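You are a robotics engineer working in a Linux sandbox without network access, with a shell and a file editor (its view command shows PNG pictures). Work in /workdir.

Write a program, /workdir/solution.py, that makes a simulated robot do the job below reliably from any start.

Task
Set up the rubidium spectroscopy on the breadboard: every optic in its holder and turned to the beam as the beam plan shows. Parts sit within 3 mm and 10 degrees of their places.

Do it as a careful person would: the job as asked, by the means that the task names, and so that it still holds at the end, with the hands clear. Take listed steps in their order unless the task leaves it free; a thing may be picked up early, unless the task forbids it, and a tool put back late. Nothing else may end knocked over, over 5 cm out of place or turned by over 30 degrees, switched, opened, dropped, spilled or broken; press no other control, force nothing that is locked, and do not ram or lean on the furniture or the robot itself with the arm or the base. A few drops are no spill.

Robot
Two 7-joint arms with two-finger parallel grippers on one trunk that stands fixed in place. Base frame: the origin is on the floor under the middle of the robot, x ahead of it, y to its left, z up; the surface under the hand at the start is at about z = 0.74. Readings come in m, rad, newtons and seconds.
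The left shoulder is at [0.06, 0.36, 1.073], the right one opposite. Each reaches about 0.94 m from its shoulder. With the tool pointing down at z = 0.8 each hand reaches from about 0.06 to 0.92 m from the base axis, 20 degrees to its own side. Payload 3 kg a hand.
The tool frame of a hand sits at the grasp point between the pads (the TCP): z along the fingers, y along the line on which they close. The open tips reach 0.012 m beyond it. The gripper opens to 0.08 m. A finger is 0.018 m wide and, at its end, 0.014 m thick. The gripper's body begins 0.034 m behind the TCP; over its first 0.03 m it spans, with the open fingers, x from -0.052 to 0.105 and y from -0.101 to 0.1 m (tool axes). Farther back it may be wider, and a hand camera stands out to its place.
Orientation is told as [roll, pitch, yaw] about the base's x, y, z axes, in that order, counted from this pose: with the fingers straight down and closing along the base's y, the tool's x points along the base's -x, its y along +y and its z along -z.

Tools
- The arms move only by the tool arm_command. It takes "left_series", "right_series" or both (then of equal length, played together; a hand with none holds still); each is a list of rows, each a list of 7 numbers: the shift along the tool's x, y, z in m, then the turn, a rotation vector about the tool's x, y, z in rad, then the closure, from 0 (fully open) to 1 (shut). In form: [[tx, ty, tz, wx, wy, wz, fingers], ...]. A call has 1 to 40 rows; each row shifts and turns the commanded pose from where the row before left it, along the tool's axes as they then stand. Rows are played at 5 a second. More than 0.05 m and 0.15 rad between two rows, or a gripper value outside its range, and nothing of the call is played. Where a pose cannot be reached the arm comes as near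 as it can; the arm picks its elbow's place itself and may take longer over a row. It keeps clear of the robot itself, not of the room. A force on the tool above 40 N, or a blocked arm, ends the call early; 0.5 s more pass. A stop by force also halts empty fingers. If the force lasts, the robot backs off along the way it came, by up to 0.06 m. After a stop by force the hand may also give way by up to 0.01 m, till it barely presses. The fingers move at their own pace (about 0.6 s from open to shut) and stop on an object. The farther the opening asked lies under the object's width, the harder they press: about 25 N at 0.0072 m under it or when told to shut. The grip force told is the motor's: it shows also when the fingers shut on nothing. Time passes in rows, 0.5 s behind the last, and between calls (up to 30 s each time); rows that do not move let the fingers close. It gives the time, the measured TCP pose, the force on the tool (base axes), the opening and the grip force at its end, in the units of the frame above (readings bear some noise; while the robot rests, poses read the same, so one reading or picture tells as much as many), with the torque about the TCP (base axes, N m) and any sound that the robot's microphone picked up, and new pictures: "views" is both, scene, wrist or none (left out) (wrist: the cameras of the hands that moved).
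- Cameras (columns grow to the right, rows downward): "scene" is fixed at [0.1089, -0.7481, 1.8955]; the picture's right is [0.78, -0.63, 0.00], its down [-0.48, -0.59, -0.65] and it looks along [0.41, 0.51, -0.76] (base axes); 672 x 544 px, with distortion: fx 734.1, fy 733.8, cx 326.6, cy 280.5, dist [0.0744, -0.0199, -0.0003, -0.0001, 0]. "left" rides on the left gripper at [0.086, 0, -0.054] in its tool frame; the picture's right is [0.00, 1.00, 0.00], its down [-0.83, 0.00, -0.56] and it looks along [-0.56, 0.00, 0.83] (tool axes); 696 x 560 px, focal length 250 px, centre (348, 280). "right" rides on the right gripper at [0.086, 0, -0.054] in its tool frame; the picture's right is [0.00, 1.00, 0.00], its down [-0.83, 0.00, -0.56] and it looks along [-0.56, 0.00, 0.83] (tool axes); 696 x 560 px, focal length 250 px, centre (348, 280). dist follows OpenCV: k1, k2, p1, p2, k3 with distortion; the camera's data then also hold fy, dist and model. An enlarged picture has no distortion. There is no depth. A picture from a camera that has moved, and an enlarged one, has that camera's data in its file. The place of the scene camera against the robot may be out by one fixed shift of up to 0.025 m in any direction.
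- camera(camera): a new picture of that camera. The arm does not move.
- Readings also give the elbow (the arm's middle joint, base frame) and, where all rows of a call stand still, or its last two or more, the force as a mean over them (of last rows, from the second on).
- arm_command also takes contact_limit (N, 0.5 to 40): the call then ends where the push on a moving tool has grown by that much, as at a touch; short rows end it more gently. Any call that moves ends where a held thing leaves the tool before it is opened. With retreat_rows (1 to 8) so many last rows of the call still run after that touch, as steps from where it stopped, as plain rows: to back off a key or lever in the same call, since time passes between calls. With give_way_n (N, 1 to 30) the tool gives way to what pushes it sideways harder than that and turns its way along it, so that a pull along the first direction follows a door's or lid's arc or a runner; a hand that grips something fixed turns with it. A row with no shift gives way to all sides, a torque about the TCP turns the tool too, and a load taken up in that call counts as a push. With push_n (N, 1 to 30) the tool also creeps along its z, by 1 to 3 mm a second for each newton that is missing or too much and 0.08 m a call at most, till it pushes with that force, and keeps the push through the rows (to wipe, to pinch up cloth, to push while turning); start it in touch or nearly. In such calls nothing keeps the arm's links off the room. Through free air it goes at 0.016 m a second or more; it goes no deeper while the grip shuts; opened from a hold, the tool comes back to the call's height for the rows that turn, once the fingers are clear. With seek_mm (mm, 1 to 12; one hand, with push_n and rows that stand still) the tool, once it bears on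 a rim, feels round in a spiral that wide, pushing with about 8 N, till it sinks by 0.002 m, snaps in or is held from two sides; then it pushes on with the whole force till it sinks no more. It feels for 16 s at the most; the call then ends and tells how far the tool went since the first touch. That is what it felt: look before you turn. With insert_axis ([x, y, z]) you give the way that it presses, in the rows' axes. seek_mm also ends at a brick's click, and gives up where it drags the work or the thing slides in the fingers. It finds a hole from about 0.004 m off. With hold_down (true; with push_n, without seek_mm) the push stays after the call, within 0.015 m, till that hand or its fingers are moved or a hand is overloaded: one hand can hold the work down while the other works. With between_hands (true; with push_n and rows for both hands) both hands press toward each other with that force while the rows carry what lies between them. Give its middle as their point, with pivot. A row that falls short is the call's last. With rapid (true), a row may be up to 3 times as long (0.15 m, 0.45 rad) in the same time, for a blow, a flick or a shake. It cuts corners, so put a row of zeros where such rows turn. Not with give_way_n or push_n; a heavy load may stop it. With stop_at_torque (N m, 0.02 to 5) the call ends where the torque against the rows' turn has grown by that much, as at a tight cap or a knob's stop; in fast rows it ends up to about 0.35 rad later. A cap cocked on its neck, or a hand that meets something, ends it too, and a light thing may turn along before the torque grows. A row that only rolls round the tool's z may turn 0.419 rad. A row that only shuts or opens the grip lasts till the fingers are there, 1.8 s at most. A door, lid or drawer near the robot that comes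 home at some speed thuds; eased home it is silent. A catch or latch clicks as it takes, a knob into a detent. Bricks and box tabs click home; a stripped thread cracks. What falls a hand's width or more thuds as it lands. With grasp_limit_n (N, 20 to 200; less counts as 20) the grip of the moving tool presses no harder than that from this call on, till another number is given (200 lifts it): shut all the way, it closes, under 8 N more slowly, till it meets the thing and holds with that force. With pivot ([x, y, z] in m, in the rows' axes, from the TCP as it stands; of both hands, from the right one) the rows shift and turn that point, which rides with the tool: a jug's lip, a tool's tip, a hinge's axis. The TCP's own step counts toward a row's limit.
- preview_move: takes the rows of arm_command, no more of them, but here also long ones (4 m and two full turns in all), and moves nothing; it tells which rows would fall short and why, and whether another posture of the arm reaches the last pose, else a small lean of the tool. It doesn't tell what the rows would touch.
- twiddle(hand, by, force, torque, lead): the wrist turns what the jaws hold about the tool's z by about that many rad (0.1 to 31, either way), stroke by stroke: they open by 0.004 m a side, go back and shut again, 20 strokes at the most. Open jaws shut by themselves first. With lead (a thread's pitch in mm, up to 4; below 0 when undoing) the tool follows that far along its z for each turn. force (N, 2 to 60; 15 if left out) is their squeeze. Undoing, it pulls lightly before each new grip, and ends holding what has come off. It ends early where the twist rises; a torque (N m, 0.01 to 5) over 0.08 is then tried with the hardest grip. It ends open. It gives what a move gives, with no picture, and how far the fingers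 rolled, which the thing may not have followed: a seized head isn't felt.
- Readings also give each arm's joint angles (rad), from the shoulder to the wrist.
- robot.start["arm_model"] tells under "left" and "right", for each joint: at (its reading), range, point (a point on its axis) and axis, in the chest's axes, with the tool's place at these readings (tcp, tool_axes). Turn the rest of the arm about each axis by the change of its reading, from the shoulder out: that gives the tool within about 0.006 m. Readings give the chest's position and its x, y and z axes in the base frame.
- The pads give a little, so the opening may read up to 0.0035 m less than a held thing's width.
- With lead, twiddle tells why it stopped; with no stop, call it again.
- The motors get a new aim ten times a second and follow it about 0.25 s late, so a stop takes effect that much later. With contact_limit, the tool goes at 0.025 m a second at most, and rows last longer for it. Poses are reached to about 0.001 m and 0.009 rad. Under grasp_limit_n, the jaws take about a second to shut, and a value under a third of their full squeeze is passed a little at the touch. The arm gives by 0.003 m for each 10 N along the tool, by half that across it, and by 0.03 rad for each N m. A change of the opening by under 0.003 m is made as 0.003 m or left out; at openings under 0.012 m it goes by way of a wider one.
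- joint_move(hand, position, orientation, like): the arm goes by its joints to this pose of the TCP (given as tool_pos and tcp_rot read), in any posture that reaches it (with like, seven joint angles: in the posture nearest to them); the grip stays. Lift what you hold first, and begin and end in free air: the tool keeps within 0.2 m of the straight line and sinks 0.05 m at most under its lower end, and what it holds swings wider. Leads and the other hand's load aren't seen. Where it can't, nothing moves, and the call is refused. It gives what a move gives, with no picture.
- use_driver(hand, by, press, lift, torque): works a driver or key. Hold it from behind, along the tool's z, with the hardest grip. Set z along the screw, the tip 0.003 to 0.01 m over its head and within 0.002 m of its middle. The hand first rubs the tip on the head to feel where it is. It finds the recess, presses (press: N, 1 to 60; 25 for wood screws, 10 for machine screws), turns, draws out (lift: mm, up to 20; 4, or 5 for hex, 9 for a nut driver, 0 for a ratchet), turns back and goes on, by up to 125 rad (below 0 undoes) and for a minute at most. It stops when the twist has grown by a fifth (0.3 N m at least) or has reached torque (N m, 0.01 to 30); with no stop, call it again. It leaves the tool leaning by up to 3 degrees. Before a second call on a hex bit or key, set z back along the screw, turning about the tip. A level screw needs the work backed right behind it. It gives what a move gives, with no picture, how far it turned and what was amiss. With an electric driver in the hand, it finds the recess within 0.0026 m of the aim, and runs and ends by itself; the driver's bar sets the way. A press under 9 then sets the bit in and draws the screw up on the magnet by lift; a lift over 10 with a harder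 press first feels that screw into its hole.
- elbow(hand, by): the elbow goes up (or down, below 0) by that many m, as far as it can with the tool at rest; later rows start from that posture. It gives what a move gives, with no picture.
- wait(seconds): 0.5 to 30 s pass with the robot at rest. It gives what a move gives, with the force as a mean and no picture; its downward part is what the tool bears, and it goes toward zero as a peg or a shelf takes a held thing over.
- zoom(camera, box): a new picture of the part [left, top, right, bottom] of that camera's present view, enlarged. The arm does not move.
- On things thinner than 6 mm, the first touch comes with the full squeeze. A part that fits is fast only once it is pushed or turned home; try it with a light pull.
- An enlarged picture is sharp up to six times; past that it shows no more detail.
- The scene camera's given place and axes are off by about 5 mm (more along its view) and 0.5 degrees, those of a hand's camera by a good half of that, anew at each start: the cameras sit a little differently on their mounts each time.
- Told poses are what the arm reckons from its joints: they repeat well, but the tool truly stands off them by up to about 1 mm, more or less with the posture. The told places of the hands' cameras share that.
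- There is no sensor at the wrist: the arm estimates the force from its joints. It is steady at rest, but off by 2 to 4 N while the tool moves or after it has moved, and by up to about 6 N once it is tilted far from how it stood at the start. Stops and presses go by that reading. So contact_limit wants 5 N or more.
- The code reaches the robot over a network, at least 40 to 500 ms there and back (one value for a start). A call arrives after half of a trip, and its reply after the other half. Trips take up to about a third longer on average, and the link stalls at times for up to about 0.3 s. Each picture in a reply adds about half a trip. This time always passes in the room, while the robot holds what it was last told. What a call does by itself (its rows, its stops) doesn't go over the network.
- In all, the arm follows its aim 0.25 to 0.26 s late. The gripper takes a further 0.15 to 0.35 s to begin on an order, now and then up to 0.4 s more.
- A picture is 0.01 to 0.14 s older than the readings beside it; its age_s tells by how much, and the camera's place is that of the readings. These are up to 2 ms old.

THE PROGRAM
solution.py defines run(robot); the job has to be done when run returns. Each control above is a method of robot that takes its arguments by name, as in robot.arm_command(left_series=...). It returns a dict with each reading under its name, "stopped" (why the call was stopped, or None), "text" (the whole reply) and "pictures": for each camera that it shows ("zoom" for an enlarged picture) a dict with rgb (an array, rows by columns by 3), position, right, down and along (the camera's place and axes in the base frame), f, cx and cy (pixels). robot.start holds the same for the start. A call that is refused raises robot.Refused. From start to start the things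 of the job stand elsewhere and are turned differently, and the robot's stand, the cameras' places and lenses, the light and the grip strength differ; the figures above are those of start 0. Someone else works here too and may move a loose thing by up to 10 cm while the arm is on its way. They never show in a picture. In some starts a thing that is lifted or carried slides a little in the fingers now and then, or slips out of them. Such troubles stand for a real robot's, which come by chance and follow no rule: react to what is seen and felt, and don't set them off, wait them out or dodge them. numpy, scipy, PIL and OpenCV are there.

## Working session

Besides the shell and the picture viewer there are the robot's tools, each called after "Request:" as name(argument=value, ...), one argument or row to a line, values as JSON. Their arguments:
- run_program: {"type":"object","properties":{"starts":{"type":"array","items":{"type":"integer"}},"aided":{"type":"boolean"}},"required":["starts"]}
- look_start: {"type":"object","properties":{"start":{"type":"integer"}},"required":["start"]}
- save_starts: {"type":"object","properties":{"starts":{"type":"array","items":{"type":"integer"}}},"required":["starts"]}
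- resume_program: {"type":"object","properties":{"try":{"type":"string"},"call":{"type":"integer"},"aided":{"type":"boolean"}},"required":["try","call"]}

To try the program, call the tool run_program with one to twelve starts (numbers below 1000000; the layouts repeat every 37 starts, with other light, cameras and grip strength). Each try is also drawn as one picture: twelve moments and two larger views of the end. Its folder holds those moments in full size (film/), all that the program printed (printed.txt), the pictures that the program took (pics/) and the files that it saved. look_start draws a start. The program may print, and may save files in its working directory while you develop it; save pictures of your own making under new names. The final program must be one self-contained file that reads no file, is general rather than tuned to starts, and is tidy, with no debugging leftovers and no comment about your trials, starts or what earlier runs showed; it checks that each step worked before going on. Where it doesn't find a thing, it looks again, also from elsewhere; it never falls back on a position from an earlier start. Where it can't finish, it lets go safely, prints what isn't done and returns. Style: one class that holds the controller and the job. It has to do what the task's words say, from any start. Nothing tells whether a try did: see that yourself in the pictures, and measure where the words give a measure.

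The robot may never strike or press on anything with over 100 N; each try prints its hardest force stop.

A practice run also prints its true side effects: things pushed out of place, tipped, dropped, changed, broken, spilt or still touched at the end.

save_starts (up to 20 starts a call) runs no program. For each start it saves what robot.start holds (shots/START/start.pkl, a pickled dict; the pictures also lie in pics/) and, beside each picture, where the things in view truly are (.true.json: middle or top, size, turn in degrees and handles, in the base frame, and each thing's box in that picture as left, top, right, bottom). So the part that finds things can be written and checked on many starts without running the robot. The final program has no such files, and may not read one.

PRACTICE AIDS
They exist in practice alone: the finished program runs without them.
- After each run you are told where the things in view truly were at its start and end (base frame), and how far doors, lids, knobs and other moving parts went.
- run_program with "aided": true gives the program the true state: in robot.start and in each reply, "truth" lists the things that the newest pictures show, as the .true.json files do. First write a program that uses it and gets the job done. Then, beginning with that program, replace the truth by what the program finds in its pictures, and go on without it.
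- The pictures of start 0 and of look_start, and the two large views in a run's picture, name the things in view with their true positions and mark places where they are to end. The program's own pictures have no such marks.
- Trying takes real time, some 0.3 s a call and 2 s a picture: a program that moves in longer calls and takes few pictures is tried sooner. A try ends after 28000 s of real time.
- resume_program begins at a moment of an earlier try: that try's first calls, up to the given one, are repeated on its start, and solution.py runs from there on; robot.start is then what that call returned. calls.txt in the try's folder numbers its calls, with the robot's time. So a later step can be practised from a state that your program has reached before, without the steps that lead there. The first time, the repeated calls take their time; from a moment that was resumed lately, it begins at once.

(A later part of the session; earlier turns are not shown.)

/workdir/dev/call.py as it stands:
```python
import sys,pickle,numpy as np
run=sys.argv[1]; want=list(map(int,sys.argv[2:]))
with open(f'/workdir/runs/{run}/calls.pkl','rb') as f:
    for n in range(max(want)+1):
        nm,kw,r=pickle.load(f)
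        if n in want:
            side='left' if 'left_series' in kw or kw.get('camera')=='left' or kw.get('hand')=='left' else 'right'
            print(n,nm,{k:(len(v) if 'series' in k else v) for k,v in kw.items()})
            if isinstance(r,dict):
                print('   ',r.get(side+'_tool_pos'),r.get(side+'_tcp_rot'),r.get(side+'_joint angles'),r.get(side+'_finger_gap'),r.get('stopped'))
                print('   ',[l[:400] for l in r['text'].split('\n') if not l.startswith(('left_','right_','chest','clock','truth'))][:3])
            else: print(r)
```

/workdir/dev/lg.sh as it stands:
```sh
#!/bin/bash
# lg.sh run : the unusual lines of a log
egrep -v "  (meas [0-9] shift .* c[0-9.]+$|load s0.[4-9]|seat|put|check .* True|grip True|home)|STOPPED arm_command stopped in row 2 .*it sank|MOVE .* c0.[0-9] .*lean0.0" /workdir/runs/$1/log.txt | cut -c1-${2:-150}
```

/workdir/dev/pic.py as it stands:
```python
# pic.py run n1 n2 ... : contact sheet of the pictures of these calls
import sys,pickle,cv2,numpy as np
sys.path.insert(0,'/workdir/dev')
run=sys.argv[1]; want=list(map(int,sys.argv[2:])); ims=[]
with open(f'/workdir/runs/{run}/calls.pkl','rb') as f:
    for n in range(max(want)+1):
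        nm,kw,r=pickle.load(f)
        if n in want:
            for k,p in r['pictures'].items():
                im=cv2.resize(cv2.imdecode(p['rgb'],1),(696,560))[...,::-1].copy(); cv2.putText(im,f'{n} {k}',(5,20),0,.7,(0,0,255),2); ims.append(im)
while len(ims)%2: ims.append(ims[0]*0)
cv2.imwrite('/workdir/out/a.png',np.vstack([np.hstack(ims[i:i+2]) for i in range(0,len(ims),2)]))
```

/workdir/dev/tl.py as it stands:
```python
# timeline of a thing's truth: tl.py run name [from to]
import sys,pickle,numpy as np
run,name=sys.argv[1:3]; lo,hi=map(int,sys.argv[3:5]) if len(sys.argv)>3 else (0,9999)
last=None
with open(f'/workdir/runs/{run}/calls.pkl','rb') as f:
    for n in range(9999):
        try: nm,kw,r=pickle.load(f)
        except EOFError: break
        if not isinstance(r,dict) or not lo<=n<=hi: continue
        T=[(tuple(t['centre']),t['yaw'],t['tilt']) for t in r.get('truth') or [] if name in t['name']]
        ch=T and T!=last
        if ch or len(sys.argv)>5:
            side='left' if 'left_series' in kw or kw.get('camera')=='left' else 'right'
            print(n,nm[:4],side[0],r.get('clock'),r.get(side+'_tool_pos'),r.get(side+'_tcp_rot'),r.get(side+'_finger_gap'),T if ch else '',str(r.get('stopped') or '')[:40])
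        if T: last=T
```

Request:
run_program(
  starts=[5,9,10,11,12,13,14,15],
  aided=true,
)

```text
start 5: the program ran to its end; ended at 892 s after 486 calls; force stops 0; side effects: none; picture: runs/016_start5/film.png
truly, at the start (base frame, m): rubidium vapour cell middle [0.825, -0.342, 0.752], turned -160.0 degrees; blue waveplate middle [0.666, 0.255, 0.791], turned -161.0 degrees; mirror mount middle [0.602, 0.191, 0.778], turned -39.0 degrees; orange photodiode middle [0.764, 0.515, 0.785], turned -165.0 degrees; white iris middle [0.617, 0.483, 0.778], turned -121.0 degrees; mirror mount middle [0.815, 0.204, 0.791], turned -144.0 degrees; purple filter holder middle [0.694, 0.068, 0.79], turned 12.0 degrees; splitter cube middle [0.891, 0.204, 0.773], turned -101.0 degrees; green lens holder middle [0.717, -0.186, 0.778], turned 81.0 degrees; mirror mount middle [0.766, -0.122, 0.791], turned -133.0 degrees; red beam collimator middle [0.761, -0.011, 0.789], turned 66.0 degrees; yellow waveplate middle [0.603, -0.134, 0.778], turned 21.0 degrees; mirror mount middle [0.806, 0.052, 0.791], turned -60.0 degrees; beam dump middle [0.739, -0.398, 0.774], turned -140.0 degrees; post stand middle [0.755, -0.268, 0.755], turned -79.0 degrees; post stand middle [0.725, 0.382, 0.755], turned -90.0 degrees
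truly, at the end (base frame, m): rubidium vapour cell middle [0.735, 0.053, 0.816], turned 90.0 degrees; blue waveplate middle [0.735, 0.185, 0.797], turned 180.0 degrees; mirror mount middle [0.651, 0.131, 0.797], turned 45.0 degrees; orange photodiode middle [0.657, -0.044, 0.804], turned -180.0 degrees; white iris middle [0.83, 0.175, 0.797], turned 1.0 degrees; mirror mount middle [0.836, 0.251, 0.797], turned -45.0 degrees; purple filter holder middle [0.735, -0.07, 0.796], turned 1.0 degrees; splitter cube middle [0.735, 0.125, 0.792], turned 90.0 degrees; green lens holder middle [0.657, 0.04, 0.797], turned -1.0 degrees; mirror mount middle [0.735, -0.133, 0.797], turned 179.0 degrees; red beam collimator middle [0.83, 0.065, 0.795], turned 180.0 degrees; yellow waveplate middle [0.735, -0.019, 0.797], turned 0.0 degrees; mirror mount middle [0.729, 0.251, 0.797], turned 45.0 degrees; beam dump middle [0.792, 0.125, 0.793], turned -90.0 degrees
All optics are in place.
calls 486 pics 141 clock 892.3 real 1638 MB 395

start 9: the program ran to its end; ended at 763 s after 390 calls; force stops 0; side effects: none; picture: runs/016_start9/film.png
truly, at the start (base frame, m): rubidium vapour cell middle [0.757, -0.239, 0.753], turned 54.0 degrees; blue waveplate middle [0.74, 0.35, 0.778], turned -89.0 degrees; mirror mount middle [0.659, 0.38, 0.778], turned 121.0 degrees; orange photodiode middle [0.442, 0.39, 0.785], turned -28.0 degrees; white iris middle [0.512, 0.408, 0.778], turned 41.0 degrees; mirror mount middle [0.555, 0.09, 0.791], turned -77.0 degrees; purple filter holder middle [0.401, 0.321, 0.777], turned -76.0 degrees; splitter cube middle [0.747, -0.004, 0.773], turned 62.0 degrees; green lens holder middle [0.457, -0.338, 0.778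], turned -108.0 degrees; mirror mount middle [0.426, -0.252, 0.778], turned 27.0 degrees; red beam collimator middle [0.562, -0.151, 0.789], turned -139.0 degrees; yellow waveplate middle [0.69, -0.372, 0.789], turned 106.0 degrees; mirror mount middle [0.565, -0.357, 0.789], turned -67.0 degrees; beam dump middle [0.697, -0.074, 0.787], turned 89.0 degrees; post stand middle [0.575, 0.282, 0.755], turned -90.0 degrees; post stand middle [0.622, -0.367, 0.755], turned -81.0 degrees
truly, at the end (base frame, m): rubidium vapour cell middle [0.585, -0.047, 0.816], turned 90.0 degrees; blue waveplate middle [0.585, 0.085, 0.797], turned -179.0 degrees; mirror mount middle [0.686, 0.151, 0.797], turned -45.0 degrees; orange photodiode middle [0.507, -0.144, 0.804], turned -180.0 degrees; white iris middle [0.68, 0.075, 0.797], turned 0.0 degrees; mirror mount middle [0.579, 0.151, 0.797], turned 45.0 degrees; purple filter holder middle [0.585, -0.17, 0.796], turned -2.0 degrees; splitter cube middle [0.585, 0.025, 0.792], turned 90.0 degrees; green lens holder middle [0.507, -0.06, 0.797], turned -180.0 degrees; mirror mount middle [0.501, 0.031, 0.797], turned 46.0 degrees; red beam collimator middle [0.68, -0.035, 0.795], turned 180.0 degrees; yellow waveplate middle [0.585, -0.12, 0.797], turned 180.0 degrees; mirror mount middle [0.585, -0.233, 0.797], turned 180.0 degrees; beam dump middle [0.642, 0.025, 0.793], turned -90.0 degrees
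All optics are in place.
calls 390 pics 116 clock 763.1 real 1366 MB 397

start 10: the program ran to its end; ended at 758 s after 420 calls; force stops 0; side effects: none; picture: runs/016_start10/film.png
truly, at the start (base frame, m): rubidium vapour cell middle [0.521, -0.13, 0.765], turned 57.0 degrees; blue waveplate middle [0.602, 0.067, 0.791], turned -127.0 degrees; mirror mount middle [0.454, -0.041, 0.778], turned -104.0 degrees; orange photodiode middle [0.776, 0.17, 0.785], turned 154.0 degrees; white iris middle [0.714, 0.265, 0.789], turned -177.0 degrees; mirror mount middle [0.507, 0.072, 0.778], turned -150.0 degrees; purple filter holder middle [0.604, 0.13, 0.79], turned -39.0 degrees; splitter cube middle [0.707, 0.072, 0.786], turned 133.0 degrees; green lens holder middle [0.705, -0.418, 0.778], turned -95.0 degrees; mirror mount middle [0.539, -0.214, 0.791], turned 125.0 degrees; red beam collimator middle [0.756, -0.41, 0.776], turned 169.0 degrees; yellow waveplate middle [0.462, -0.47, 0.778], turned 20.0 degrees; mirror mount middle [0.597, -0.493, 0.778], turned 46.0 degrees; beam dump middle [0.797, -0.327, 0.785], turned -156.0 degrees; post stand middle [0.679, -0.338, 0.755], turned -92.0 degrees; post stand middle [0.631, 0.33, 0.755], turned -101.0 degrees
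truly, at the end (base frame, m): rubidium vapour cell middle [0.634, -0.048, 0.816], turned 90.0 degrees; blue waveplate middle [0.635, 0.085, 0.797], turned -180.0 degrees; mirror mount middle [0.629, 0.151, 0.797], turned 44.0 degrees; orange photodiode middle [0.557, -0.145, 0.804], turned -180.0 degrees; white iris middle [0.73, 0.075, 0.797], turned -179.0 degrees; mirror mount middle [0.735, 0.151, 0.797], turned -45.0 degrees; purple filter holder middle [0.635, -0.17, 0.796], turned -1.0 degrees; splitter cube middle [0.635, 0.025, 0.792], turned 90.0 degrees; green lens holder middle [0.557, -0.06, 0.797], turned 0.0 degrees; mirror mount middle [0.551, 0.031, 0.797], turned 45.0 degrees; red beam collimator middle [0.73, -0.034, 0.795], turned 180.0 degrees; yellow waveplate middle [0.635, -0.12, 0.797], turned -179.0 degrees; mirror mount middle [0.635, -0.232, 0.797], turned -180.0 degrees; beam dump middle [0.692, 0.026, 0.793], turned -90.0 degrees
All optics are in place.
calls 420 pics 125 clock 758.0 real 1426 MB 395

start 11: the program ran to its end; ended at 888 s after 451 calls; force stops 0; side effects: none; picture: runs/016_start11/film.png
truly, at the start (base frame, m): rubidium vapour cell middle [0.654, 0.03, 0.765], turned 71.0 degrees; blue waveplate middle [0.515, 0.152, 0.778], turned -109.0 degrees; mirror mount middle [0.527, 0.286, 0.778], turned -8.0 degrees; orange photodiode middle [0.866, 0.417, 0.785], turned -23.0 degrees; white iris middle [0.655, 0.45, 0.778], turned 169.0 degrees; mirror mount middle [0.76, 0.394, 0.789], turned -5.0 degrees; purple filter holder middle [0.738, 0.451, 0.777], turned -139.0 degrees; splitter cube middle [0.832, 0.286, 0.773], turned -23.0 degrees; green lens holder middle [0.649,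 -0.042, 0.791], turned -176.0 degrees; mirror mount middle [0.52, -0.394, 0.778], turned 177.0 degrees; red beam collimator middle [0.527, 0.071, 0.776], turned 173.0 degrees; yellow waveplate middle [0.576, -0.368, 0.778], turned -60.0 degrees; mirror mount middle [0.661, -0.321, 0.778], turned 95.0 degrees; beam dump middle [0.735, -0.105, 0.787], turned 99.0 degrees; post stand middle [0.7, -0.247, 0.755], turned -89.0 degrees; post stand middle [0.67, 0.371, 0.755], turned -90.0 degrees
truly, at the end (base frame, m): rubidium vapour cell middle [0.686, 0.052, 0.816], turned 90.0 degrees; blue waveplate middle [0.685, 0.185, 0.797], turned -180.0 degrees; mirror mount middle [0.68, 0.251, 0.797], turned 44.0 degrees; orange photodiode middle [0.607, -0.044, 0.804], turned -180.0 degrees; white iris middle [0.78, 0.175, 0.797], turned 0.0 degrees; mirror mount middle [0.786, 0.251, 0.797], turned -46.0 degrees; purple filter holder middle [0.685, -0.07, 0.796], turned 178.0 degrees; splitter cube middle [0.685, 0.125, 0.792], turned -90.0 degrees; green lens holder middle [0.607, 0.04, 0.797], turned 180.0 degrees; mirror mount middle [0.685, -0.133, 0.797], turned 180.0 degrees; red beam collimator middle [0.78, 0.065, 0.795], turned 180.0 degrees; yellow waveplate middle [0.685, -0.02, 0.797], turned 0.0 degrees; mirror mount middle [0.602, 0.131, 0.797], turned 45.0 degrees; beam dump middle [0.742, 0.125, 0.793], turned -90.0 degrees
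All optics are in place.
calls 451 pics 133 clock 888.2 real 1719 MB 397

start 12: the program ran to its end; ended at 1786 s after 822 calls; force stops 0; side effects: none; picture: runs/016_start12/film.png
truly, at the start (base frame, m): rubidium vapour cell middle [0.655, -0.127, 0.765], turned 177.0 degrees; blue waveplate middle [0.529, 0.395, 0.789], turned 111.0 degrees; mirror mount middle [0.48, 0.25, 0.77], turned -147.0 degrees; orange photodiode middle [0.481, 0.479, 0.785], turned 41.0 degrees; white iris middle [0.432, 0.198, 0.791], turned -9.0 degrees; mirror mount middle [0.409, 0.515, 0.778], turned -38.0 degrees; purple filter holder middle [0.676, 0.093, 0.777], turned 28.0 degrees; splitter cube middle [0.672, 0.489, 0.773], turned -179.0 degrees; green lens holder middle [0.363, -0.211, 0.778], turned 177.0 degrees; mirror mount middle [0.592, -0.073, 0.791], turned -67.0 degrees; red beam collimator middle [0.393, 0.083, 0.776], turned -47.0 degrees; yellow waveplate middle [0.476, -0.128, 0.791], turned -79.0 degrees; mirror mount middle [0.522, -0.377, 0.751], turned 168.0 degrees; beam dump middle [0.632, -0.353, 0.774], turned 6.0 degrees; post stand middle [0.525, -0.262, 0.755], turned -90.0 degrees; post stand middle [0.525, 0.356, 0.755], turned -89.0 degrees
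truly, at the end (base frame, m): rubidium vapour cell middle [0.535, 0.053, 0.816], turned 90.0 degrees; blue waveplate middle [0.535, 0.185, 0.797], turned 0.0 degrees; mirror mount middle [0.636, 0.251, 0.797], turned -46.0 degrees; orange photodiode middle [0.481, 0.479, 0.785], turned 41.0 degrees; white iris middle [0.63, 0.175, 0.797], turned 0.0 degrees; mirror mount middle [0.529, 0.251, 0.797], turned 45.0 degrees; purple filter holder middle [0.676, 0.093, 0.777], turned 28.0 degrees; splitter cube middle [0.535, 0.125, 0.792], turned -90.0 degrees; green lens holder middle [0.363, -0.211, 0.778], turned 177.0 degrees; mirror mount middle [0.49, 0.385, 0.789], turned -149.0 degrees; red beam collimator middle [0.115, -0.134, 0.061], turned -64.0 degrees; yellow waveplate middle [0.436, 0.183, 0.759], turned -82.0 degrees; mirror mount middle [0.492, 0.312, 0.789], turned -149.0 degrees; beam dump middle [0.592, 0.125, 0.793], turned -89.0 degrees; post stand middle [0.525, 0.356, 0.755], turned -89.0 degrees; beam plan middle [0.856, 0.307, 0.873], turned -101.0 degrees
              ~~~~~~~~~~~^^^^^^^^^^^^^^^^^^^^^^^^^^^^^^^^^^^^^^^^^^^^^^^^^^^^^^^
  File "solution.py", line 1950, in follow
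    r=super().follow(arm,poses,stride,**kw)
  File "solution.py", line 1035, in follow
    self.readings = self.robot.arm_command(**{arm.name + '_series': rows[first:first + 40]}, views='none',
                    ~~~~~~~~~~~~~~~~~~~~~~^^^^^^^^^^^^^^^^^^^^^^^^^^^^^^^^^^^^^^^^^^^^^^^^^^^^^^^^^^^^^^^^
                                           **options)
                                           ^^^^^^^^^^
  File "solution.py", line 1887, in call
    if s.f and _tm.time()-s.t0>_LIMIT: raise _Watch()
                                       ^^^^^^^^^^^^^^
<run_path>._Watch

calls 823 pics 297 clock 1785.6 real 3607 MB 478

start 13: the program ran to its end; ended at 1584 s after 397 calls; force stops 0; side effects: none; picture: runs/016_start13/film.png
truly, at the start (base frame, m): rubidium vapour cell middle [0.805, -0.067, 0.753], turned -133.0 degrees; blue waveplate middle [0.624, 0.538, 0.778], turned 7.0 degrees; mirror mount middle [0.621, 0.323, 0.791], turned 142.0 degrees; orange photodiode middle [0.499, 0.369, 0.785], turned 50.0 degrees; white iris middle [0.505, 0.074, 0.778], turned -147.0 degrees; mirror mount middle [0.779, 0.503, 0.789], turned -13.0 degrees; purple filter holder middle [0.582, 0.148, 0.79], turned -21.0 degrees; splitter cube middle [0.668, 0.205, 0.786], turned -73.0 degrees; green lens holder middle [0.523, -0.296, 0.778], turned -171.0 degrees; mirror mount middle [0.439, -0.209, 0.778], turned -89.0 degrees; red beam collimator middle [0.688, 0.078, 0.789], turned -173.0 degrees; yellow waveplate middle [0.604, 0.062, 0.791], turned -22.0 degrees; mirror mount middle [0.756, 0.117, 0.791], turned 12.0 degrees; beam dump middle [0.548, -0.173, 0.785], turned -136.0 degrees; post stand middle [0.6, -0.196, 0.755], turned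 -89.0 degrees; spectroscopy leaflet middle [0.955, -0.175, 0.873], turned -93.0 degrees
truly, at the end (base frame, m): rubidium vapour cell middle [0.635, 0.102, 0.816], turned 90.0 degrees; blue waveplate middle [0.635, 0.235, 0.797], turned -180.0 degrees; mirror mount middle [0.629, 0.301, 0.797], turned 45.0 degrees; orange photodiode middle [0.499, 0.369, 0.785], turned 50.0 degrees; white iris middle [0.73, 0.225, 0.797], turned 0.0 degrees; mirror mount middle [0.735, 0.301, 0.797], turned -45.0 degrees; purple filter holder middle [0.582, 0.148, 0.79], turned -21.0 degrees; splitter cube middle [0.635, 0.175, 0.792], turned -90.0 degrees; green lens holder middle [0.523, -0.296, 0.778], turned -171.0 degrees; mirror mount middle [0.439, -0.209, 0.778], turned -89.0 degrees; red beam collimator middle [0.73, 0.115, 0.795], turned -180.0 degrees; yellow waveplate middle [0.653, 0.059, 0.759], turned -73.0 degrees; mirror mount middle [0.49, -0.168, 0.789], turned -150.0 degrees; beam dump middle [0.692, 0.175, 0.793], turned -90.0 degrees; post stand middle [0.633, 0.441, 0.755], turned -92.0 degrees; post stand middle [0.6, -0.196, 0.755], turned -89.0 degrees
              ~~~~~~~~~~~^^^^^^^^^^^^^^^^^^^^^^^^^^^^^^^^^^^^^^^^^^^^^^^^^^^^^^^
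  File "solution.py", line 1950, in follow
    r=super().follow(arm,poses,stride,**kw)
  File "solution.py", line 1035, in follow
    self.readings = self.robot.arm_command(**{arm.name + '_series': rows[first:first + 40]}, views='none',
                    ~~~~~~~~~~~~~~~~~~~~~~^^^^^^^^^^^^^^^^^^^^^^^^^^^^^^^^^^^^^^^^^^^^^^^^^^^^^^^^^^^^^^^^
                                           **options)
                                           ^^^^^^^^^^
  File "solution.py", line 1887, in call
    if s.f and _tm.time()-s.t0>_LIMIT: raise _Watch()
                                       ^^^^^^^^^^^^^^
<run_path>._Watch

calls 398 pics 138 clock 1584.0 real 3628 MB 456

start 14: the program ran to its end; ended at 794 s after 433 calls; force stops 0; side effects: none; picture: runs/016_start14/film.png
truly, at the start (base frame, m): rubidium vapour cell middle [0.863, -0.032, 0.752], turned 79.0 degrees; blue waveplate middle [0.696, 0.247, 0.778], turned -147.0 degrees; mirror mount middle [0.847, 0.209, 0.778], turned 28.0 degrees; orange photodiode middle [0.743, 0.307, 0.796], turned -52.0 degrees; white iris middle [0.605, 0.44, 0.778], turned -94.0 degrees; mirror mount middle [0.539, 0.427, 0.778], turned -63.0 degrees; purple filter holder middle [0.665, 0.161, 0.79], turned -156.0 degrees; splitter cube middle [0.72, 0.454, 0.773], turned -161.0 degrees; green lens holder middle [0.774, -0.251, 0.789], turned 8.0 degrees; mirror mount middle [0.759, -0.357, 0.789], turned -138.0 degrees; red beam collimator middle [0.759, -0.034, 0.789], turned 22.0 degrees; yellow waveplate middle [0.679, -0.427, 0.778], turned 90.0 degrees; mirror mount middle [0.532, -0.164, 0.765], turned 0.0 degrees; beam dump middle [0.841, -0.321, 0.774], turned -118.0 degrees; post stand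 middle [0.658, -0.291, 0.755], turned -95.0 degrees; post stand middle [0.657, 0.321, 0.755], turned -92.0 degrees
truly, at the end (base frame, m): rubidium vapour cell middle [0.863, -0.032, 0.752], turned 79.0 degrees; blue waveplate middle [0.685, 0.135, 0.797], turned -179.0 degrees; mirror mount middle [0.785, 0.201, 0.797], turned -44.0 degrees; orange photodiode middle [0.607, -0.094, 0.804], turned 179.0 degrees; white iris middle [0.78, 0.125, 0.797], turned 180.0 degrees; mirror mount middle [0.679, 0.201, 0.797], turned 45.0 degrees; purple filter holder middle [0.685, -0.12, 0.796], turned -179.0 degrees; splitter cube middle [0.685, 0.075, 0.792], turned -90.0 degrees; green lens holder middle [0.607, -0.01, 0.797], turned -180.0 degrees; mirror mount middle [0.685, -0.182, 0.797], turned 180.0 degrees; red beam collimator middle [0.78, 0.015, 0.795], turned -180.0 degrees; yellow waveplate middle [0.685, -0.07, 0.797], turned -179.0 degrees; mirror mount middle [0.601, 0.081, 0.797], turned 45.0 degrees; beam dump middle [0.742, 0.076, 0.793], turned -90.0 degrees
Not in place: cell
calls 433 pics 129 clock 793.9 real 1541 MB 397

start 15: the program ran to its end; ended at 932 s after 509 calls; force stops 0; side effects: none; picture: runs/016_start15/film.png
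truly, at the start (base frame, m): rubidium vapour cell middle [0.554, -0.277, 0.752], turned -79.0 degrees; blue waveplate middle [0.581, 0.176, 0.778], turned -97.0 degrees; mirror mount middle [0.672, 0.033, 0.791], turned -142.0 degrees; orange photodiode middle [0.66, 0.187, 0.798], turned -172.0 degrees; white iris middle [0.88, 0.215, 0.778], turned -166.0 degrees; mirror mount middle [0.581, 0.283, 0.778], turned -30.0 degrees; purple filter holder middle [0.622, 0.366, 0.788], turned 55.0 degrees; splitter cube middle [0.705, 0.128, 0.786], turned 119.0 degrees; green lens holder middle [0.797, 0.015, 0.791], turned 143.0 degrees; mirror mount middle [0.79, -0.277, 0.789], turned 131.0 degrees; red beam collimator middle [0.764, -0.169, 0.789], turned 153.0 degrees; yellow waveplate middle [0.918, -0.191, 0.778], turned -71.0 degrees; mirror mount middle [0.605, -0.408, 0.778], turned -127.0 degrees; beam dump middle [0.693, -0.135, 0.787], turned -137.0 degrees; post stand middle [0.725, -0.312, 0.755], turned -90.0 degrees; post stand middle [0.712, 0.367, 0.755], turned -91.0 degrees
truly, at the end (base frame, m): rubidium vapour cell middle [0.734, 0.001, 0.816], turned 90.0 degrees; blue waveplate middle [0.735, 0.135, 0.797], turned 180.0 degrees; mirror mount middle [0.836, 0.201, 0.797], turned -45.0 degrees; orange photodiode middle [0.657, -0.094, 0.804], turned 180.0 degrees; white iris middle [0.83, 0.125, 0.797], turned -179.0 degrees; mirror mount middle [0.73, 0.201, 0.797], turned 44.0 degrees; purple filter holder middle [0.735, -0.12, 0.796], turned -180.0 degrees; splitter cube middle [0.735, 0.075, 0.792], turned 89.0 degrees; green lens holder middle [0.657, -0.01, 0.797], turned -1.0 degrees; mirror mount middle [0.652, 0.081, 0.797],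 turned 45.0 degrees; red beam collimator middle [0.83, 0.015, 0.795], turned 179.0 degrees; yellow waveplate middle [0.918, -0.191, 0.778], turned -71.0 degrees; mirror mount middle [0.735, -0.183, 0.797], turned 179.0 degrees; beam dump middle [0.792, 0.075, 0.793], turned -90.0 degrees
Not in place: yellow waveplate
calls 509 pics 172 clock 932.0 real 1690 MB 540
```

```bash
cd /workdir; dev/lg.sh 016_start12 140 | grep -v "WEAK\|shifted" | head -120
```

```text
[30 44s 282r] STOCK board (534.7 60.4 753.0) missing [] ['coll43', 'phot40', 'yell55', 'filt47', 'blue46', 'cell53', 'mirr59', 'mirr47', 'mi
[30 44s 307r] MOVE mirror>HOME left c2.1 w38 g53 lean30/60 from(501.1 219.1 762.2) t25
[55 117s 398r] MOVE mirror>socket right c1.2 w38 g53 lean21/60 from(527.7 -339.3 746.0) t2
[68 141s 428r]   MISHAP (-0.4 -1.1 -0.7) gap52.9 None
[68 141s 428r]   LOOK AGAIN ['(523.0 -387.4 762.1)'] False
[77 150s 443r]   GONE mirror 4 sc0.04 sup0.27 ERR(10.7 -7.9 -6.4) y170 t70/90
[77 150s 452r]    now mirror (525.5 -332.8 759.7) up-0.01 s0.50 new ERR(-0.3 0.5 0.5) y-51 t90/90
[77 150s 452r]   grip False gap52.9 F0.1
[77 150s 457r] MOVE mirror>socket right c3.4 w18 g34 lean30/60 from(525.5 -332.8 759.7) t5
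[114 233s 585r] STOPPED arm_command stopped in row 4 (left hand): the held thing left the tool; the commanded pose is now the measured one
[114 233s 585r] TEXT heard: thud
[114 233s 585r]   NO ROOM left (-192.0 21.8 -0.3) [0.428, 0.009, 0.208, 2.489, -0.009, 0.648, 0.997]
[115 233s 588r]   load s0.38 d (0.3 -0.0 0.2) (0.0 -13.9 -0.1) gap19.8 ERR(90.3 129.0 128.7) y-122 t14/52
[116 245s 602r] TEXT heard: thud
[117 245s 605r]   load s0.36 d (-4.6 0.0 -0.2) (-0.4 10.0 -0.3) gap0.0 ERR(514.0 198.7 769.1) y-116 t10/90
[119 249s 611r]   NOT HOME (0.8 -0.1 18.3) F [0.9, -0.7, -0.8]
[119 249s 611r]   LOWER FAILED
[119 249s 611r]   LET GO collimator gap0.0 (630.7 64.0 835.8)
[121 252s 614r]   LOOK AGAIN ['(630.2 64.2 753.0)'] False
[159 309s 728r] STOCK board (534.7 60.4 753.0) missing ['collimator'] ['phot40', 'yell55', 'filt47', 'blue46', 'cell53', 'mirr59', 'mirr47',
[189 370s 831r] STOCK board (534.7 60.4 753.0) missing ['collimator'] ['phot40', 'yell55', 'filt47', 'blue46', 'cell53', 'mirr59', 'mirr47',
[189 370s 831r]    MISSING ['collimator']
[230 468s 980r]   SEEK (-0.3 -0.3 -22.2) ): it sank and bears again, or is held fro
[236 475s 992r] MOVE cube>HOME left c1.6 w34 g42 lean15/15 from(671.7 489.9 740.9) t1
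[259 518s 1061r] MOVE cell>HOME right c0.0 w25 g40 lean1/0 from(654.4 -126.6 765.6) t0
[291 569s 1152r]   LOWER FAILED
[291 569s 1152r]   LOOK AGAIN ['(534.7 52.4 816.0)'] False
[330 625s 1291r] STOCK board (534.7 60.4 753.0) missing ['collimator'] ['phot40', 'yell55', 'filt47', 'blue46', 'cell53', 'mirr59', 'mirr47'
[360 683s 1464r] STOCK board (534.7 60.4 753.0) missing ['collimator'] ['phot40', 'yell55', 'filt47', 'blue46', 'cell53', 'mirr59', 'mirr47'
[360 683s 1464r]    MISSING ['collimator']
[366 712s 1516r]   touch (0.3 -0.0 1.4) F [-1.6, 0.5, 0.7] stopped in row 4 (right hand): the force
[401 769s 1633r]   LOWER FAILED
[401 769s 1633r]   LOOK AGAIN ['(534.7 52.4 816.0)'] False
[403 772s 1636r]   UNTANGLE right (538.0 69.4 886.1)
[442 835s 1739r] STOCK board (534.7 60.4 753.0) missing ['collimator'] ['phot40', 'yell55', 'filt47', 'blue46', 'cell53', 'mirr59', 'mirr47'
[472 889s 1817r] STOCK board (534.7 60.4 753.0) missing ['collimator'] ['phot40', 'yell55', 'filt47', 'blue46', 'cell53', 'mirr59', 'mirr47'
[472 889s 1817r]    MISSING ['collimator']
[505 963s 1926r] MOVE mirror>HOME left c0.1 w38 g53 lean15/15 from(403.7 509.5 740.0) t0
[560 1049s 2044r] STOPPED arm_command stopped in row 8 (left hand): the held thing left the tool; the commanded pose is now the measured one
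[560 1049s 2044r] TEXT heard: thud
[560 1049s 2044r]   NO ROOM left (-17.8 -31.6 0.2) [-0.325, 0.862, 1.239, 1.897, -0.929, 1.107, -0.661]
[560 1049s 2044r]   LET GO yellow waveplate gap2.8 (516.8 -52.0 926.0)
[561 1050s 2045r]   LOOK AGAIN ['(516.8 -52.0 753.0)'] False
[601 1116s 2135r] STOCK board (534.7 60.4 753.0) missing ['collimator'] ['phot40', 'filt47', 'blue46', 'cell53', 'mirr59', 'mirr47', 'mirr39
[631 1173s 2212r] STOCK board (534.7 60.4 753.0) missing ['collimator'] ['phot40', 'filt47', 'blue46', 'cell53', 'mirr59', 'mirr47', 'mirr39
[631 1173s 2212r]    now yellow waveplate (525.9 -88.8 804.9) up-0.58 s0.41 new ERR(0.1 -0.0 0.1) y1 t125/125
[631 1173s 2212r]    MISSING ['collimator']
[654 1242s 2413r] MOVE yellow waveplate>floor left c4.1 w13 g28 lean10/34 from(525.9 -88.8 804.9) t49
[673 1308s 2487r]   GONE yellow waveplate 1 sc-0.12 sup0.17 ERR(-65.0 1.3 23.4) y2 t169/77
[673 1308s 2487r]   LOOK AGAIN ['(702.7 590.3 766.1)'] False
[681 1318s 2502r]   GONE yellow waveplate 4 sc-0.31 sup0.07 ERR(-65.0 1.3 23.4) y2 t169/77
[681 1318s 2508r]    now yellow waveplate (807.5 588.5 745.5) up0.23 s0.54 new ERR(0.7 1.0 0.1) y-0 t77/77
[681 1318s 2508r]    MISSING ['collimator']
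[681 1318s 2508r] MOVE yellow waveplate>HOME left c1.9 w12 g27 lean32/45 from(807.5 588.5 745.5) t0
[700 1366s 2568r]   SEEK (-6.6 -5.5 -31.8) : it sank and bears again, or is held from
[701 1367s 2569r]   NOT HOME (-6.3 -6.5 -8.2) F [-0.7, 0.4, -0.1]
[707 1384s 2599r]   SEEK (2.3 0.8 -17.2) : it sank and bears again, or is held from
[714 1399s 2631r]   SEEK (-8.5 1.3 -31.1) : it sank and bears again, or is held from
[715 1400s 2633r]   NOT HOME (-8.5 1.2 -8.3) F [0.4, 1.0, -1.4]
[717 1402s 2638r]   LOWER FAILED
[717 1402s 2638r]   LOOK AGAIN ['(534.6 -19.6 759.0)'] False
[726 1413s 2665r]    MISSING ['collimator']
[735 1449s 2725r]   SEEK (3.9 2.2 -20.8) : it sank and bears again, or is held from
[750 1467s 2757r]   LOWER FAILED
[750 1467s 2757r]   LOOK AGAIN ['(410.3 -297.6 751.0)'] True
[759 1478s 2781r]    MISSING ['collimator']
[782 1511s 2850r]   LOWER FAILED
[782 1511s 2850r]   LOOK AGAIN ['(410.3 -225.6 751.0)'] False
[791 1521s 2877r]    MISSING ['collimator']
[793 1527s 2889r]   LET GO yellow waveplate gap11.7 (411.1 -225.6 937.5)
[795 1536s 2905r]   touch (-0.7 1.0 83.7) F [-0.1, 1.0, 1.2] stopped in row 4 (left hand): the force 
[797 1539s 2908r]   LOOK AGAIN ['(448.6 196.1 753.0)'] False
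[805 1550s 2932r]    now yellow waveplate (398.6 177.1 758.6) up0.00 s0.51 new ERR(-0.1 0.1 -0.4) y1 t90/91
[805 1550s 2932r]    MISSING ['collimator']
[808 1584s 3022r]   meas 1 shift (-0.1 -0.2 0.0) ERR(-0.5 0.7 -0.2) y-1 t0/0 NONE
[810 1615s 3118r]   meas 1 shift (0.1 0.2 0.1) ERR(-0.3 0.8 -0.1) y-1 t0/0 NONE
[813 1654s 3211r]   meas 1 shift (-0.3 -0.5 0.0) ERR(-0.7 0.3 -0.1) y-0 t0/0 NONE
[815 1685s 3289r]   meas 1 shift (0.3 -0.0 0.0) ERR(-0.4 0.2 -0.1) y-0 t0/0 NONE
[815 1685s 3349r] MOVE blue waveplate>socket left c0.2 w38 g52 lean15/15 from(534.5 185.4 759.1) t60
[818 1723s 3375r]   meas 1 shift (0.2 0.4 -0.0) ERR(-0.2 0.7 -0.1) y0 t0/0 NONE
[818 1723s 3432r] MOVE blue waveplate>socket left c0.2 w38 g52 lean15/15 from(534.8 185.7 759.1) t57
[820 1755s 3451r]   meas 1 shift (-0.1 0.1 0.1) ERR(-0.3 0.8 -0.0) y-1 t0/0 NONE
[820 1755s 3515r] MOVE blue waveplate>socket left c0.2 w38 g52 lean15/15 from(534.6 185.9 759.2) t64
[822 1786s 3540r]   meas 1 shift (0.2 -0.0 0.1) ERR(-0.1 0.8 0.1) y-1 t0/0 NONE
[822 1786s 3607r] MOVE blue waveplate>socket left c0.2 w38 g52 lean15/15 from(534.8 185.9 759.3) t66
[823 1786s 3607r] Traceback (most recent call last):
  File "solution.py", line 1978, in run
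    try: _Dev(r).run()
         ~~~~~~~~~~~^^
  File "solution.py", line 1850, in run
    self.build()
    ~~~~~~~~~~^^
  File "solution.py", line 1844, in build
    elif move := self.take(move):
                 ~~~~~~~~~^^^^^^
  File "solution.py", line 1638, in take
    move = self.inspect(planned)
  File "solution.py", line 1603, in inspect
    views.append(self.look_at(arm, centre, eyes, grasp))
                 ~~~~~~~~~~~~^^^^^^^^^^^^^^^^^^^^^^^^^^
  File "solution.py", line 1187, in look_at
    if np.isfinite(cost.min()) and not self.travel(arm, tools[cost.argmin()]):
                                       ~~~~~~~~~~~^^^^^^^^^^^^^^^^^^^^^^^^^^^
  File "solution.py", line 1097, in travel
    return self.rise(arm) and self.follow(arm, self.route(arm, arm.aim, self.lifted(arm, goal)))
                              ~~~~~~~~~~~^^^^^^^^^^^^^^^^^^^^^^^^^^^^^^^^^^^^^^^^^^^^^^^^^^^^^^^
  File "solution.py", line 1950, in follow
    r=super().follow(arm,poses,stride,**kw)
  File "solution.py", line 1035, in follow
    self.readings = self.robot.arm_command(**{arm.name + '_series': rows[first:first + 40]}, views='none',
                    ~~~~~~~~~~~~~~~~~~~~~~^^^^^^^^^^^^^^^^^^^^^^^^^^^^^^^^^^^^^^^^^^^^^^^^^^^^^^^^^^^^^^^^
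                                           **options)
                                           ^^^^^^^^^^
  File "solution.py", line 1887, in call
    if s.f and _tm.time()-s.t0>_LIMIT: raise _Watch()
                                       ^^^^^^^^^^^^^^
<run_path>._Watch
```

```bash
cd /workdir && awk -F'[][ ]' '$2>=100 && $2<=121' runs/016_start12/log.txt | cut -c1-170; python dev/tl.py 016_start12 collimator 108 121 all | cut -c1-220; python dev/call.py 016_start12 113 114 116 | cut -c1-400; python dev/pic.py 016_start12 110 115 117 122
```

```text
[102 206s 547r]   put ERR(-0.8 1.4 -0.0) y-0 t0/0
[102 206s 549r] MOVE collimator>HOME left c0.0 w30 g45 lean0/0 from(396.4 86.3 740.2) t2
[105 218s 565r]   meas 1 shift (0.6 -0.1 -0.2) ERR(0.4 -0.1 0.1) y-0 t0/0 c0.0
[110 225s 573r]   meas 2 shift (0.1 0.2 0.1) ERR(0.5 0.0 0.2) y0 t0/0 c0.0
[112 230s 579r]   grip True gap29.9 F28.0
[114 233s 585r] STOPPED arm_command stopped in row 4 (left hand): the held thing left the tool; the commanded pose is now the measured one
[114 233s 585r] TEXT heard: thud
[114 233s 585r]   NO ROOM left (-192.0 21.8 -0.3) [0.428, 0.009, 0.208, 2.489, -0.009, 0.648, 0.997]
[115 233s 588r]   load s0.38 d (0.3 -0.0 0.2) (0.0 -13.9 -0.1) gap19.8 ERR(90.3 129.0 128.7) y-122 t14/52
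[116 245s 602r] TEXT heard: thud
[117 245s 605r]   load s0.36 d (-4.6 0.0 -0.2) (-0.4 10.0 -0.3) gap0.0 ERR(514.0 198.7 769.1) y-116 t10/90
[117 245s 605r]   seat (0.2 -0.1 -0.0)
[119 249s 611r]   NOT HOME (0.8 -0.1 18.3) F [0.9, -0.7, -0.8]
[119 249s 611r]   LOWER FAILED
[119 249s 611r]   LET GO collimator gap0.0 (630.7 64.0 835.8)
[121 252s 614r]   LOOK AGAIN ['(630.2 64.2 753.0)'] False
108 arm_ l 222.9 [0.3981, 0.0853, 0.8768] [0.002, 0.002, 0.745] 0.0446 [((0.393, 0.083, 0.776), -47.0, 0)] 
109 arm_ l 225.2 [0.3977, 0.0854, 0.8363] [0.002, 0.002, 0.743] 0.0446  
110 came l None None None None  
111 arm_ l 228.0 [0.3978, 0.086, 0.7984] [0.002, 0.002, 0.754] 0.0446  
112 arm_ l 229.7 [0.3978, 0.086, 0.7985] [0.002, 0.002, 0.754] 0.0299 [((0.394, 0.082, 0.776), -47.0, 0)] 
113 arm_ l 232.1 [0.3976, 0.0863, 0.9226] [0.002, 0.003, 0.752] 0.0299 [((0.393, 0.082, 0.9), -47.0, 0)] 
114 arm_ l 233.2 [0.4377, 0.082, 0.9229] [0.005, 0.0, 0.355] 0.0198 [((0.363, -0.021, 0.792), 50.0, 30)] stopped in row 4 (left hand): the held t
115 came l None None None None [((0.347, -0.047, 0.772), 53.0, 52)] 
116 arm_ l 245.1 [0.629, 0.0588, 0.8521] [0.003, 0.243, -1.572] 0.0 [((0.115, -0.134, 0.061), -64.0, 90)] 
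117 zoom l None None None None  
118 arm_ l 247.2 [0.6302, 0.0641, 0.8451] [-0.011, 0.07, -1.583] 0.0  
119 arm_ l 249.3 [0.6307, 0.064, 0.8358] [-0.011, 0.07, -1.583] 0.0  
120 arm_ l 250.5 [0.6308, 0.0641, 0.8349] [-0.011, 0.07, -1.583] 0.015  
121 arm_ l 252.2 [0.6305, 0.0643, 0.8776] [-0.011, 0.07, -1.583] 0.015  
113 arm_command {'left_series': 9, 'views': 'none'}
    [0.3976, 0.0863, 0.9226] [0.002, 0.003, 0.752] [0.445, -0.082, 0.239, 2.602, 0.038, 0.623, 1.407] 0.0299 None
    ["left joints allow a turn about the tool's z of: [5.061, -0.698]"]
114 arm_command {'left_series': 18, 'views': 'none'}
    [0.4377, 0.082, 0.9229] [0.005, 0.0, 0.355] [0.428, 0.009, 0.208, 2.489, -0.009, 0.648, 0.997] 0.0198 stopped in row 4 (left hand): the held thing left the tool; the commanded pose is now the measured one
    ["left joints allow a turn about the tool's z of: [4.538, -1.047]", 'heard: thud', 'stopped in row 4 (left hand): the held thing left the tool; the commanded pose is now the measured one']
116 arm_command {'left_series': 16, 'views': 'none', 'contact_limit': 8}
    [0.629, 0.0588, 0.8521] [0.003, 0.243, -1.572] [0.316, 0.646, 0.25, 1.719, -0.445, 0.962, -0.759] 0.0 None
    ["left joints allow a turn about the tool's z of: [3.142, -3.491]", 'heard: thud']
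```

View /workdir/out/a.png

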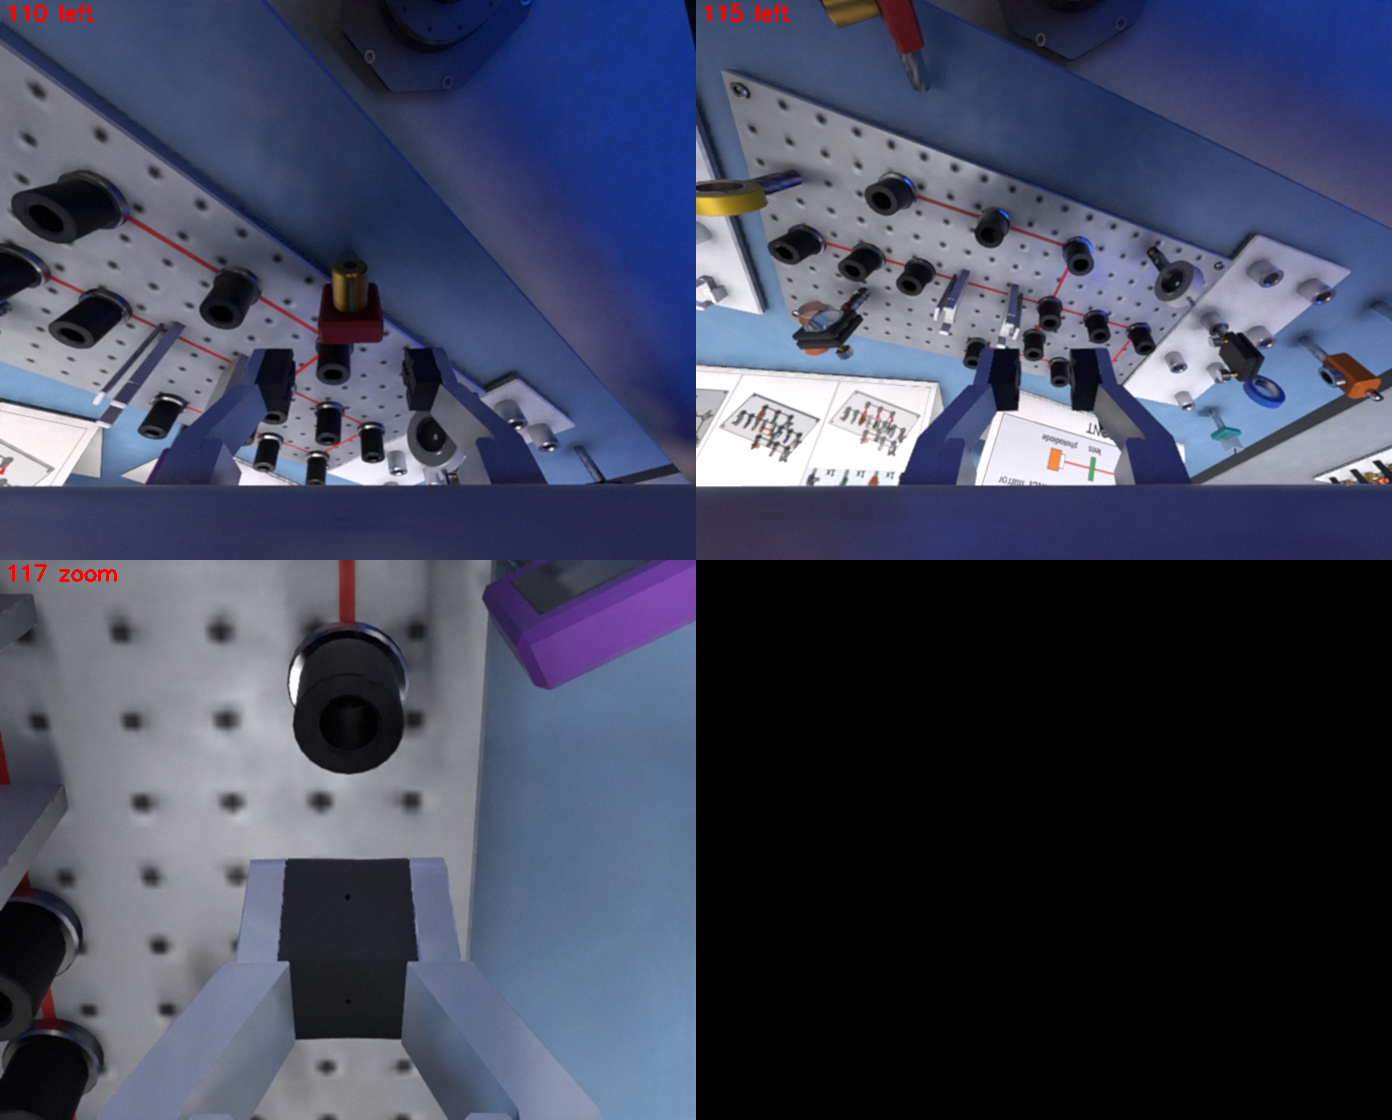

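```bash
cd /workdir && awk -F'[][ ]' '($2>=259 && $2<=291)||($2>=361 && $2<=401)||($2>=473 && $2<=505)' runs/016_start12/log.txt | grep -v "STOCK\|MISSING" | cut -c1-150; python dev/pic.py 016_start12 273 275 278 280
```

```text
[259 518s 1061r]   put ERR(-0.3 0.4 0.4) y-0 t0/0
[259 518s 1061r] MOVE cell>HOME right c0.0 w25 g40 lean1/0 from(654.4 -126.6 765.6) t0
[262 526s 1072r]   meas 1 shift (-0.2 -0.2 -0.3) ERR(-0.8 0.2 0.2) y-0 t1/15 c0.0
[267 535s 1082r]   meas 2 shift (0.0 -0.1 0.3) ERR(-0.8 0.1 0.5) y-0 t1/15 c0.0
[269 538s 1087r]   grip True gap23.5 F28.1
[272 544s 1099r]   load s0.71 d (0.9 0.5 0.3) (-0.0 0.5 0.2) gap23.5 ERR(0.3 0.3 0.9) y-0 t0/15
[274 547s 1106r]   load s0.77 d (-0.0 0.2 0.1) (-0.0 -0.1 -0.2) gap23.5 ERR(-0.1 0.0 1.0) y0 t0/15
[274 547s 1106r]   seat (0.0 0.6 -0.0)
[277 553s 1115r]   home (0.3 0.0 5.3) F [0.0, 0.3, 0.3]
[278 553s 1118r]   load s0.78 d (0.2 0.0 1.6) (0.0 -4.0 -0.1) gap23.5 ERR(0.2 -0.3 1.4) y-1 t4/16
[280 555s 1122r]   load s0.77 d (-0.2 0.0 0.1) (-0.0 -0.0 -0.1) gap23.5 ERR(-0.3 0.3 1.1) y0 t4/16
[280 555s 1122r]   seat (0.1 0.3 -0.0)
[283 560s 1131r]   home (0.6 -0.0 5.7) F [-1.3, 1.0, 1.5]
[284 560s 1133r]   load s0.78 d (0.1 0.0 0.4) (-0.0 -1.2 0.1) gap23.5 ERR(-0.3 0.2 0.5) y-0 t2/15
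[286 562s 1138r]   load s0.76 d (-0.1 -0.0 0.0) (-0.0 -0.1 -0.1) gap23.5 ERR(-0.6 0.4 0.7) y-0 t1/15
[286 562s 1138r]   seat (0.0 0.3 -0.0)
[289 567s 1147r]   home (0.8 -0.2 5.9) F [-2.2, -0.6, 2.8]
[290 567s 1149r]   load s0.78 d (0.1 0.0 0.5) (-0.0 -1.3 0.1) gap23.5 ERR(-0.1 0.1 0.8) y-0 t2/15
[291 569s 1152r]   LOWER FAILED
[291 569s 1152r]   LOOK AGAIN ['(534.7 52.4 816.0)'] False
[362 699s 1491r]   load s0.69 d (-1.5 0.1 7.7) (-0.0 -2.8 0.1) gap23.2 ERR(-0.3 1.0 -0.2) y-0 t3/15
[365 705s 1503r]   load s0.73 d (0.1 -0.0 -0.1) (-0.0 0.1 0.0) gap23.2 ERR(-0.2 0.2 0.6) y0 t0/14
[366 712s 1516r]   touch (0.3 -0.0 1.4) F [-1.6, 0.5, 0.7] stopped in row 4 (right hand): the force
[370 718s 1528r]   put ERR(0.4 -0.5 0.4) y0 t0/15
[370 718s 1533r] MOVE cell>HOME right c0.1 w25 g40 lean0/0 from(414.4 -469.5 752.4) t5
[372 727s 1548r]   meas 1 shift (-2.2 1.5 -1.2) ERR(-1.9 1.0 -0.8) y0 t0/15 c0.2
[377 735s 1561r]   meas 2 shift (0.3 -1.1 1.4) ERR(-1.6 -0.1 0.6) y-0 t0/15 c0.1
[379 739s 1567r]   grip True gap23.5 F28.3
[382 744s 1583r]   load s0.72 d (0.8 0.5 0.1) (-0.0 -0.1 0.0) gap23.5 ERR(0.1 0.6 0.0) y0 t0/15
[384 748s 1593r]   load s0.76 d (1.0 0.2 1.3) (0.0 -0.2 -0.0) gap23.5 ERR(0.1 -0.4 1.7) y0 t1/15
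[384 748s 1593r]   seat (-0.0 0.3 -0.0)
[387 753s 1603r]   home (-0.3 -0.3 4.1) F [0.0, 0.8, 1.5]
[388 753s 1605r]   load s0.78 d (-0.2 0.0 -2.2) (-0.0 -4.5 0.1) gap23.5 ERR(-0.2 -0.2 0.8) y-0 t5/16
[390 755s 1610r]   load s0.77 d (-0.2 0.1 0.0) (-0.0 -0.2 -0.1) gap23.5 ERR(-0.4 -0.2 1.0) y-0 t5/16
[390 755s 1610r]   seat (0.0 0.5 -0.0)
[393 760s 1618r]   home (0.5 -0.1 6.0) F [-1.5, 0.8, 2.1]
[394 760s 1620r]   load s0.77 d (0.1 -0.0 -0.3) (-0.0 -0.6 0.1) gap23.5 ERR(-0.5 -0.4 1.0) y0 t1/15
[396 762s 1624r]   load s0.77 d (-0.1 0.0 0.0) (-0.0 -0.1 -0.1) gap23.5 ERR(-0.4 0.4 1.1) y0 t1/15
[396 762s 1625r]   seat (-0.1 0.5 -0.0)
[399 768s 1630r]   home (1.0 -0.0 6.2) F [-1.4, 0.5, 1.4]
[400 768s 1631r]   load s0.77 d (0.2 -0.0 -0.4) (-0.0 -0.5 0.1) gap23.5 ERR(-0.3 0.4 0.8) y-0 t1/15
[401 769s 1633r]   LOWER FAILED
[401 769s 1633r]   LOOK AGAIN ['(534.7 52.4 816.0)'] False
[474 903s 1830r]   load s0.69 d (-0.5 0.1 3.9) (-0.0 -0.8 -0.1) gap23.2 ERR(-0.5 0.3 -0.1) y0 t1/15
[477 909s 1839r]   load s0.72 d (-0.0 0.0 0.0) (0.0 -0.0 -0.1) gap23.2 ERR(0.1 -0.1 0.3) y-0 t0/15
[482 920s 1856r]   put ERR(1.8 0.4 0.5) y0 t0/15
[482 920s 1861r] MOVE cell>HOME left c0.0 w25 g40 lean0/0 from(454.8 200.4 765.5) t6
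[485 934s 1878r]   meas 1 shift (-1.7 -0.2 -0.6) ERR(0.0 0.3 -0.0) y1 t1/15 c0.0
[490 942s 1888r]   meas 2 shift (0.2 0.6 1.0) ERR(0.2 0.8 1.0) y0 t0/15 c0.0
[492 946s 1893r]   grip True gap23.5 F27.7
[495 950s 1903r]   load s0.69 d (-0.8 0.2 0.4) (-0.0 0.6 0.2) gap23.5 ERR(-0.2 1.2 0.8) y-0 t0/15
[497 953s 1910r]   load s0.74 d (-0.1 0.0 0.0) (-0.0 -0.1 0.1) gap23.5 ERR(-0.6 1.0 0.4) y-0 t0/15
[497 953s 1910r]   seat (0.0 0.0 -0.0)
[500 958s 1918r]   home (1.2 -0.1 0.6) F [1.0, 0.8, 2.0]
[501 958s 1920r]   load s0.75 d (0.4 0.0 -0.2) (-0.0 0.0 0.0) gap23.5 ERR(0.1 1.3 0.8) y0 t0/15
[505 963s 1925r]   put ERR(-0.3 -0.6 0.0) y-0 t0/15
[505 963s 1926r] MOVE mirror>HOME left c0.1 w38 g53 lean15/15 from(403.7 509.5 740.0) t0
```

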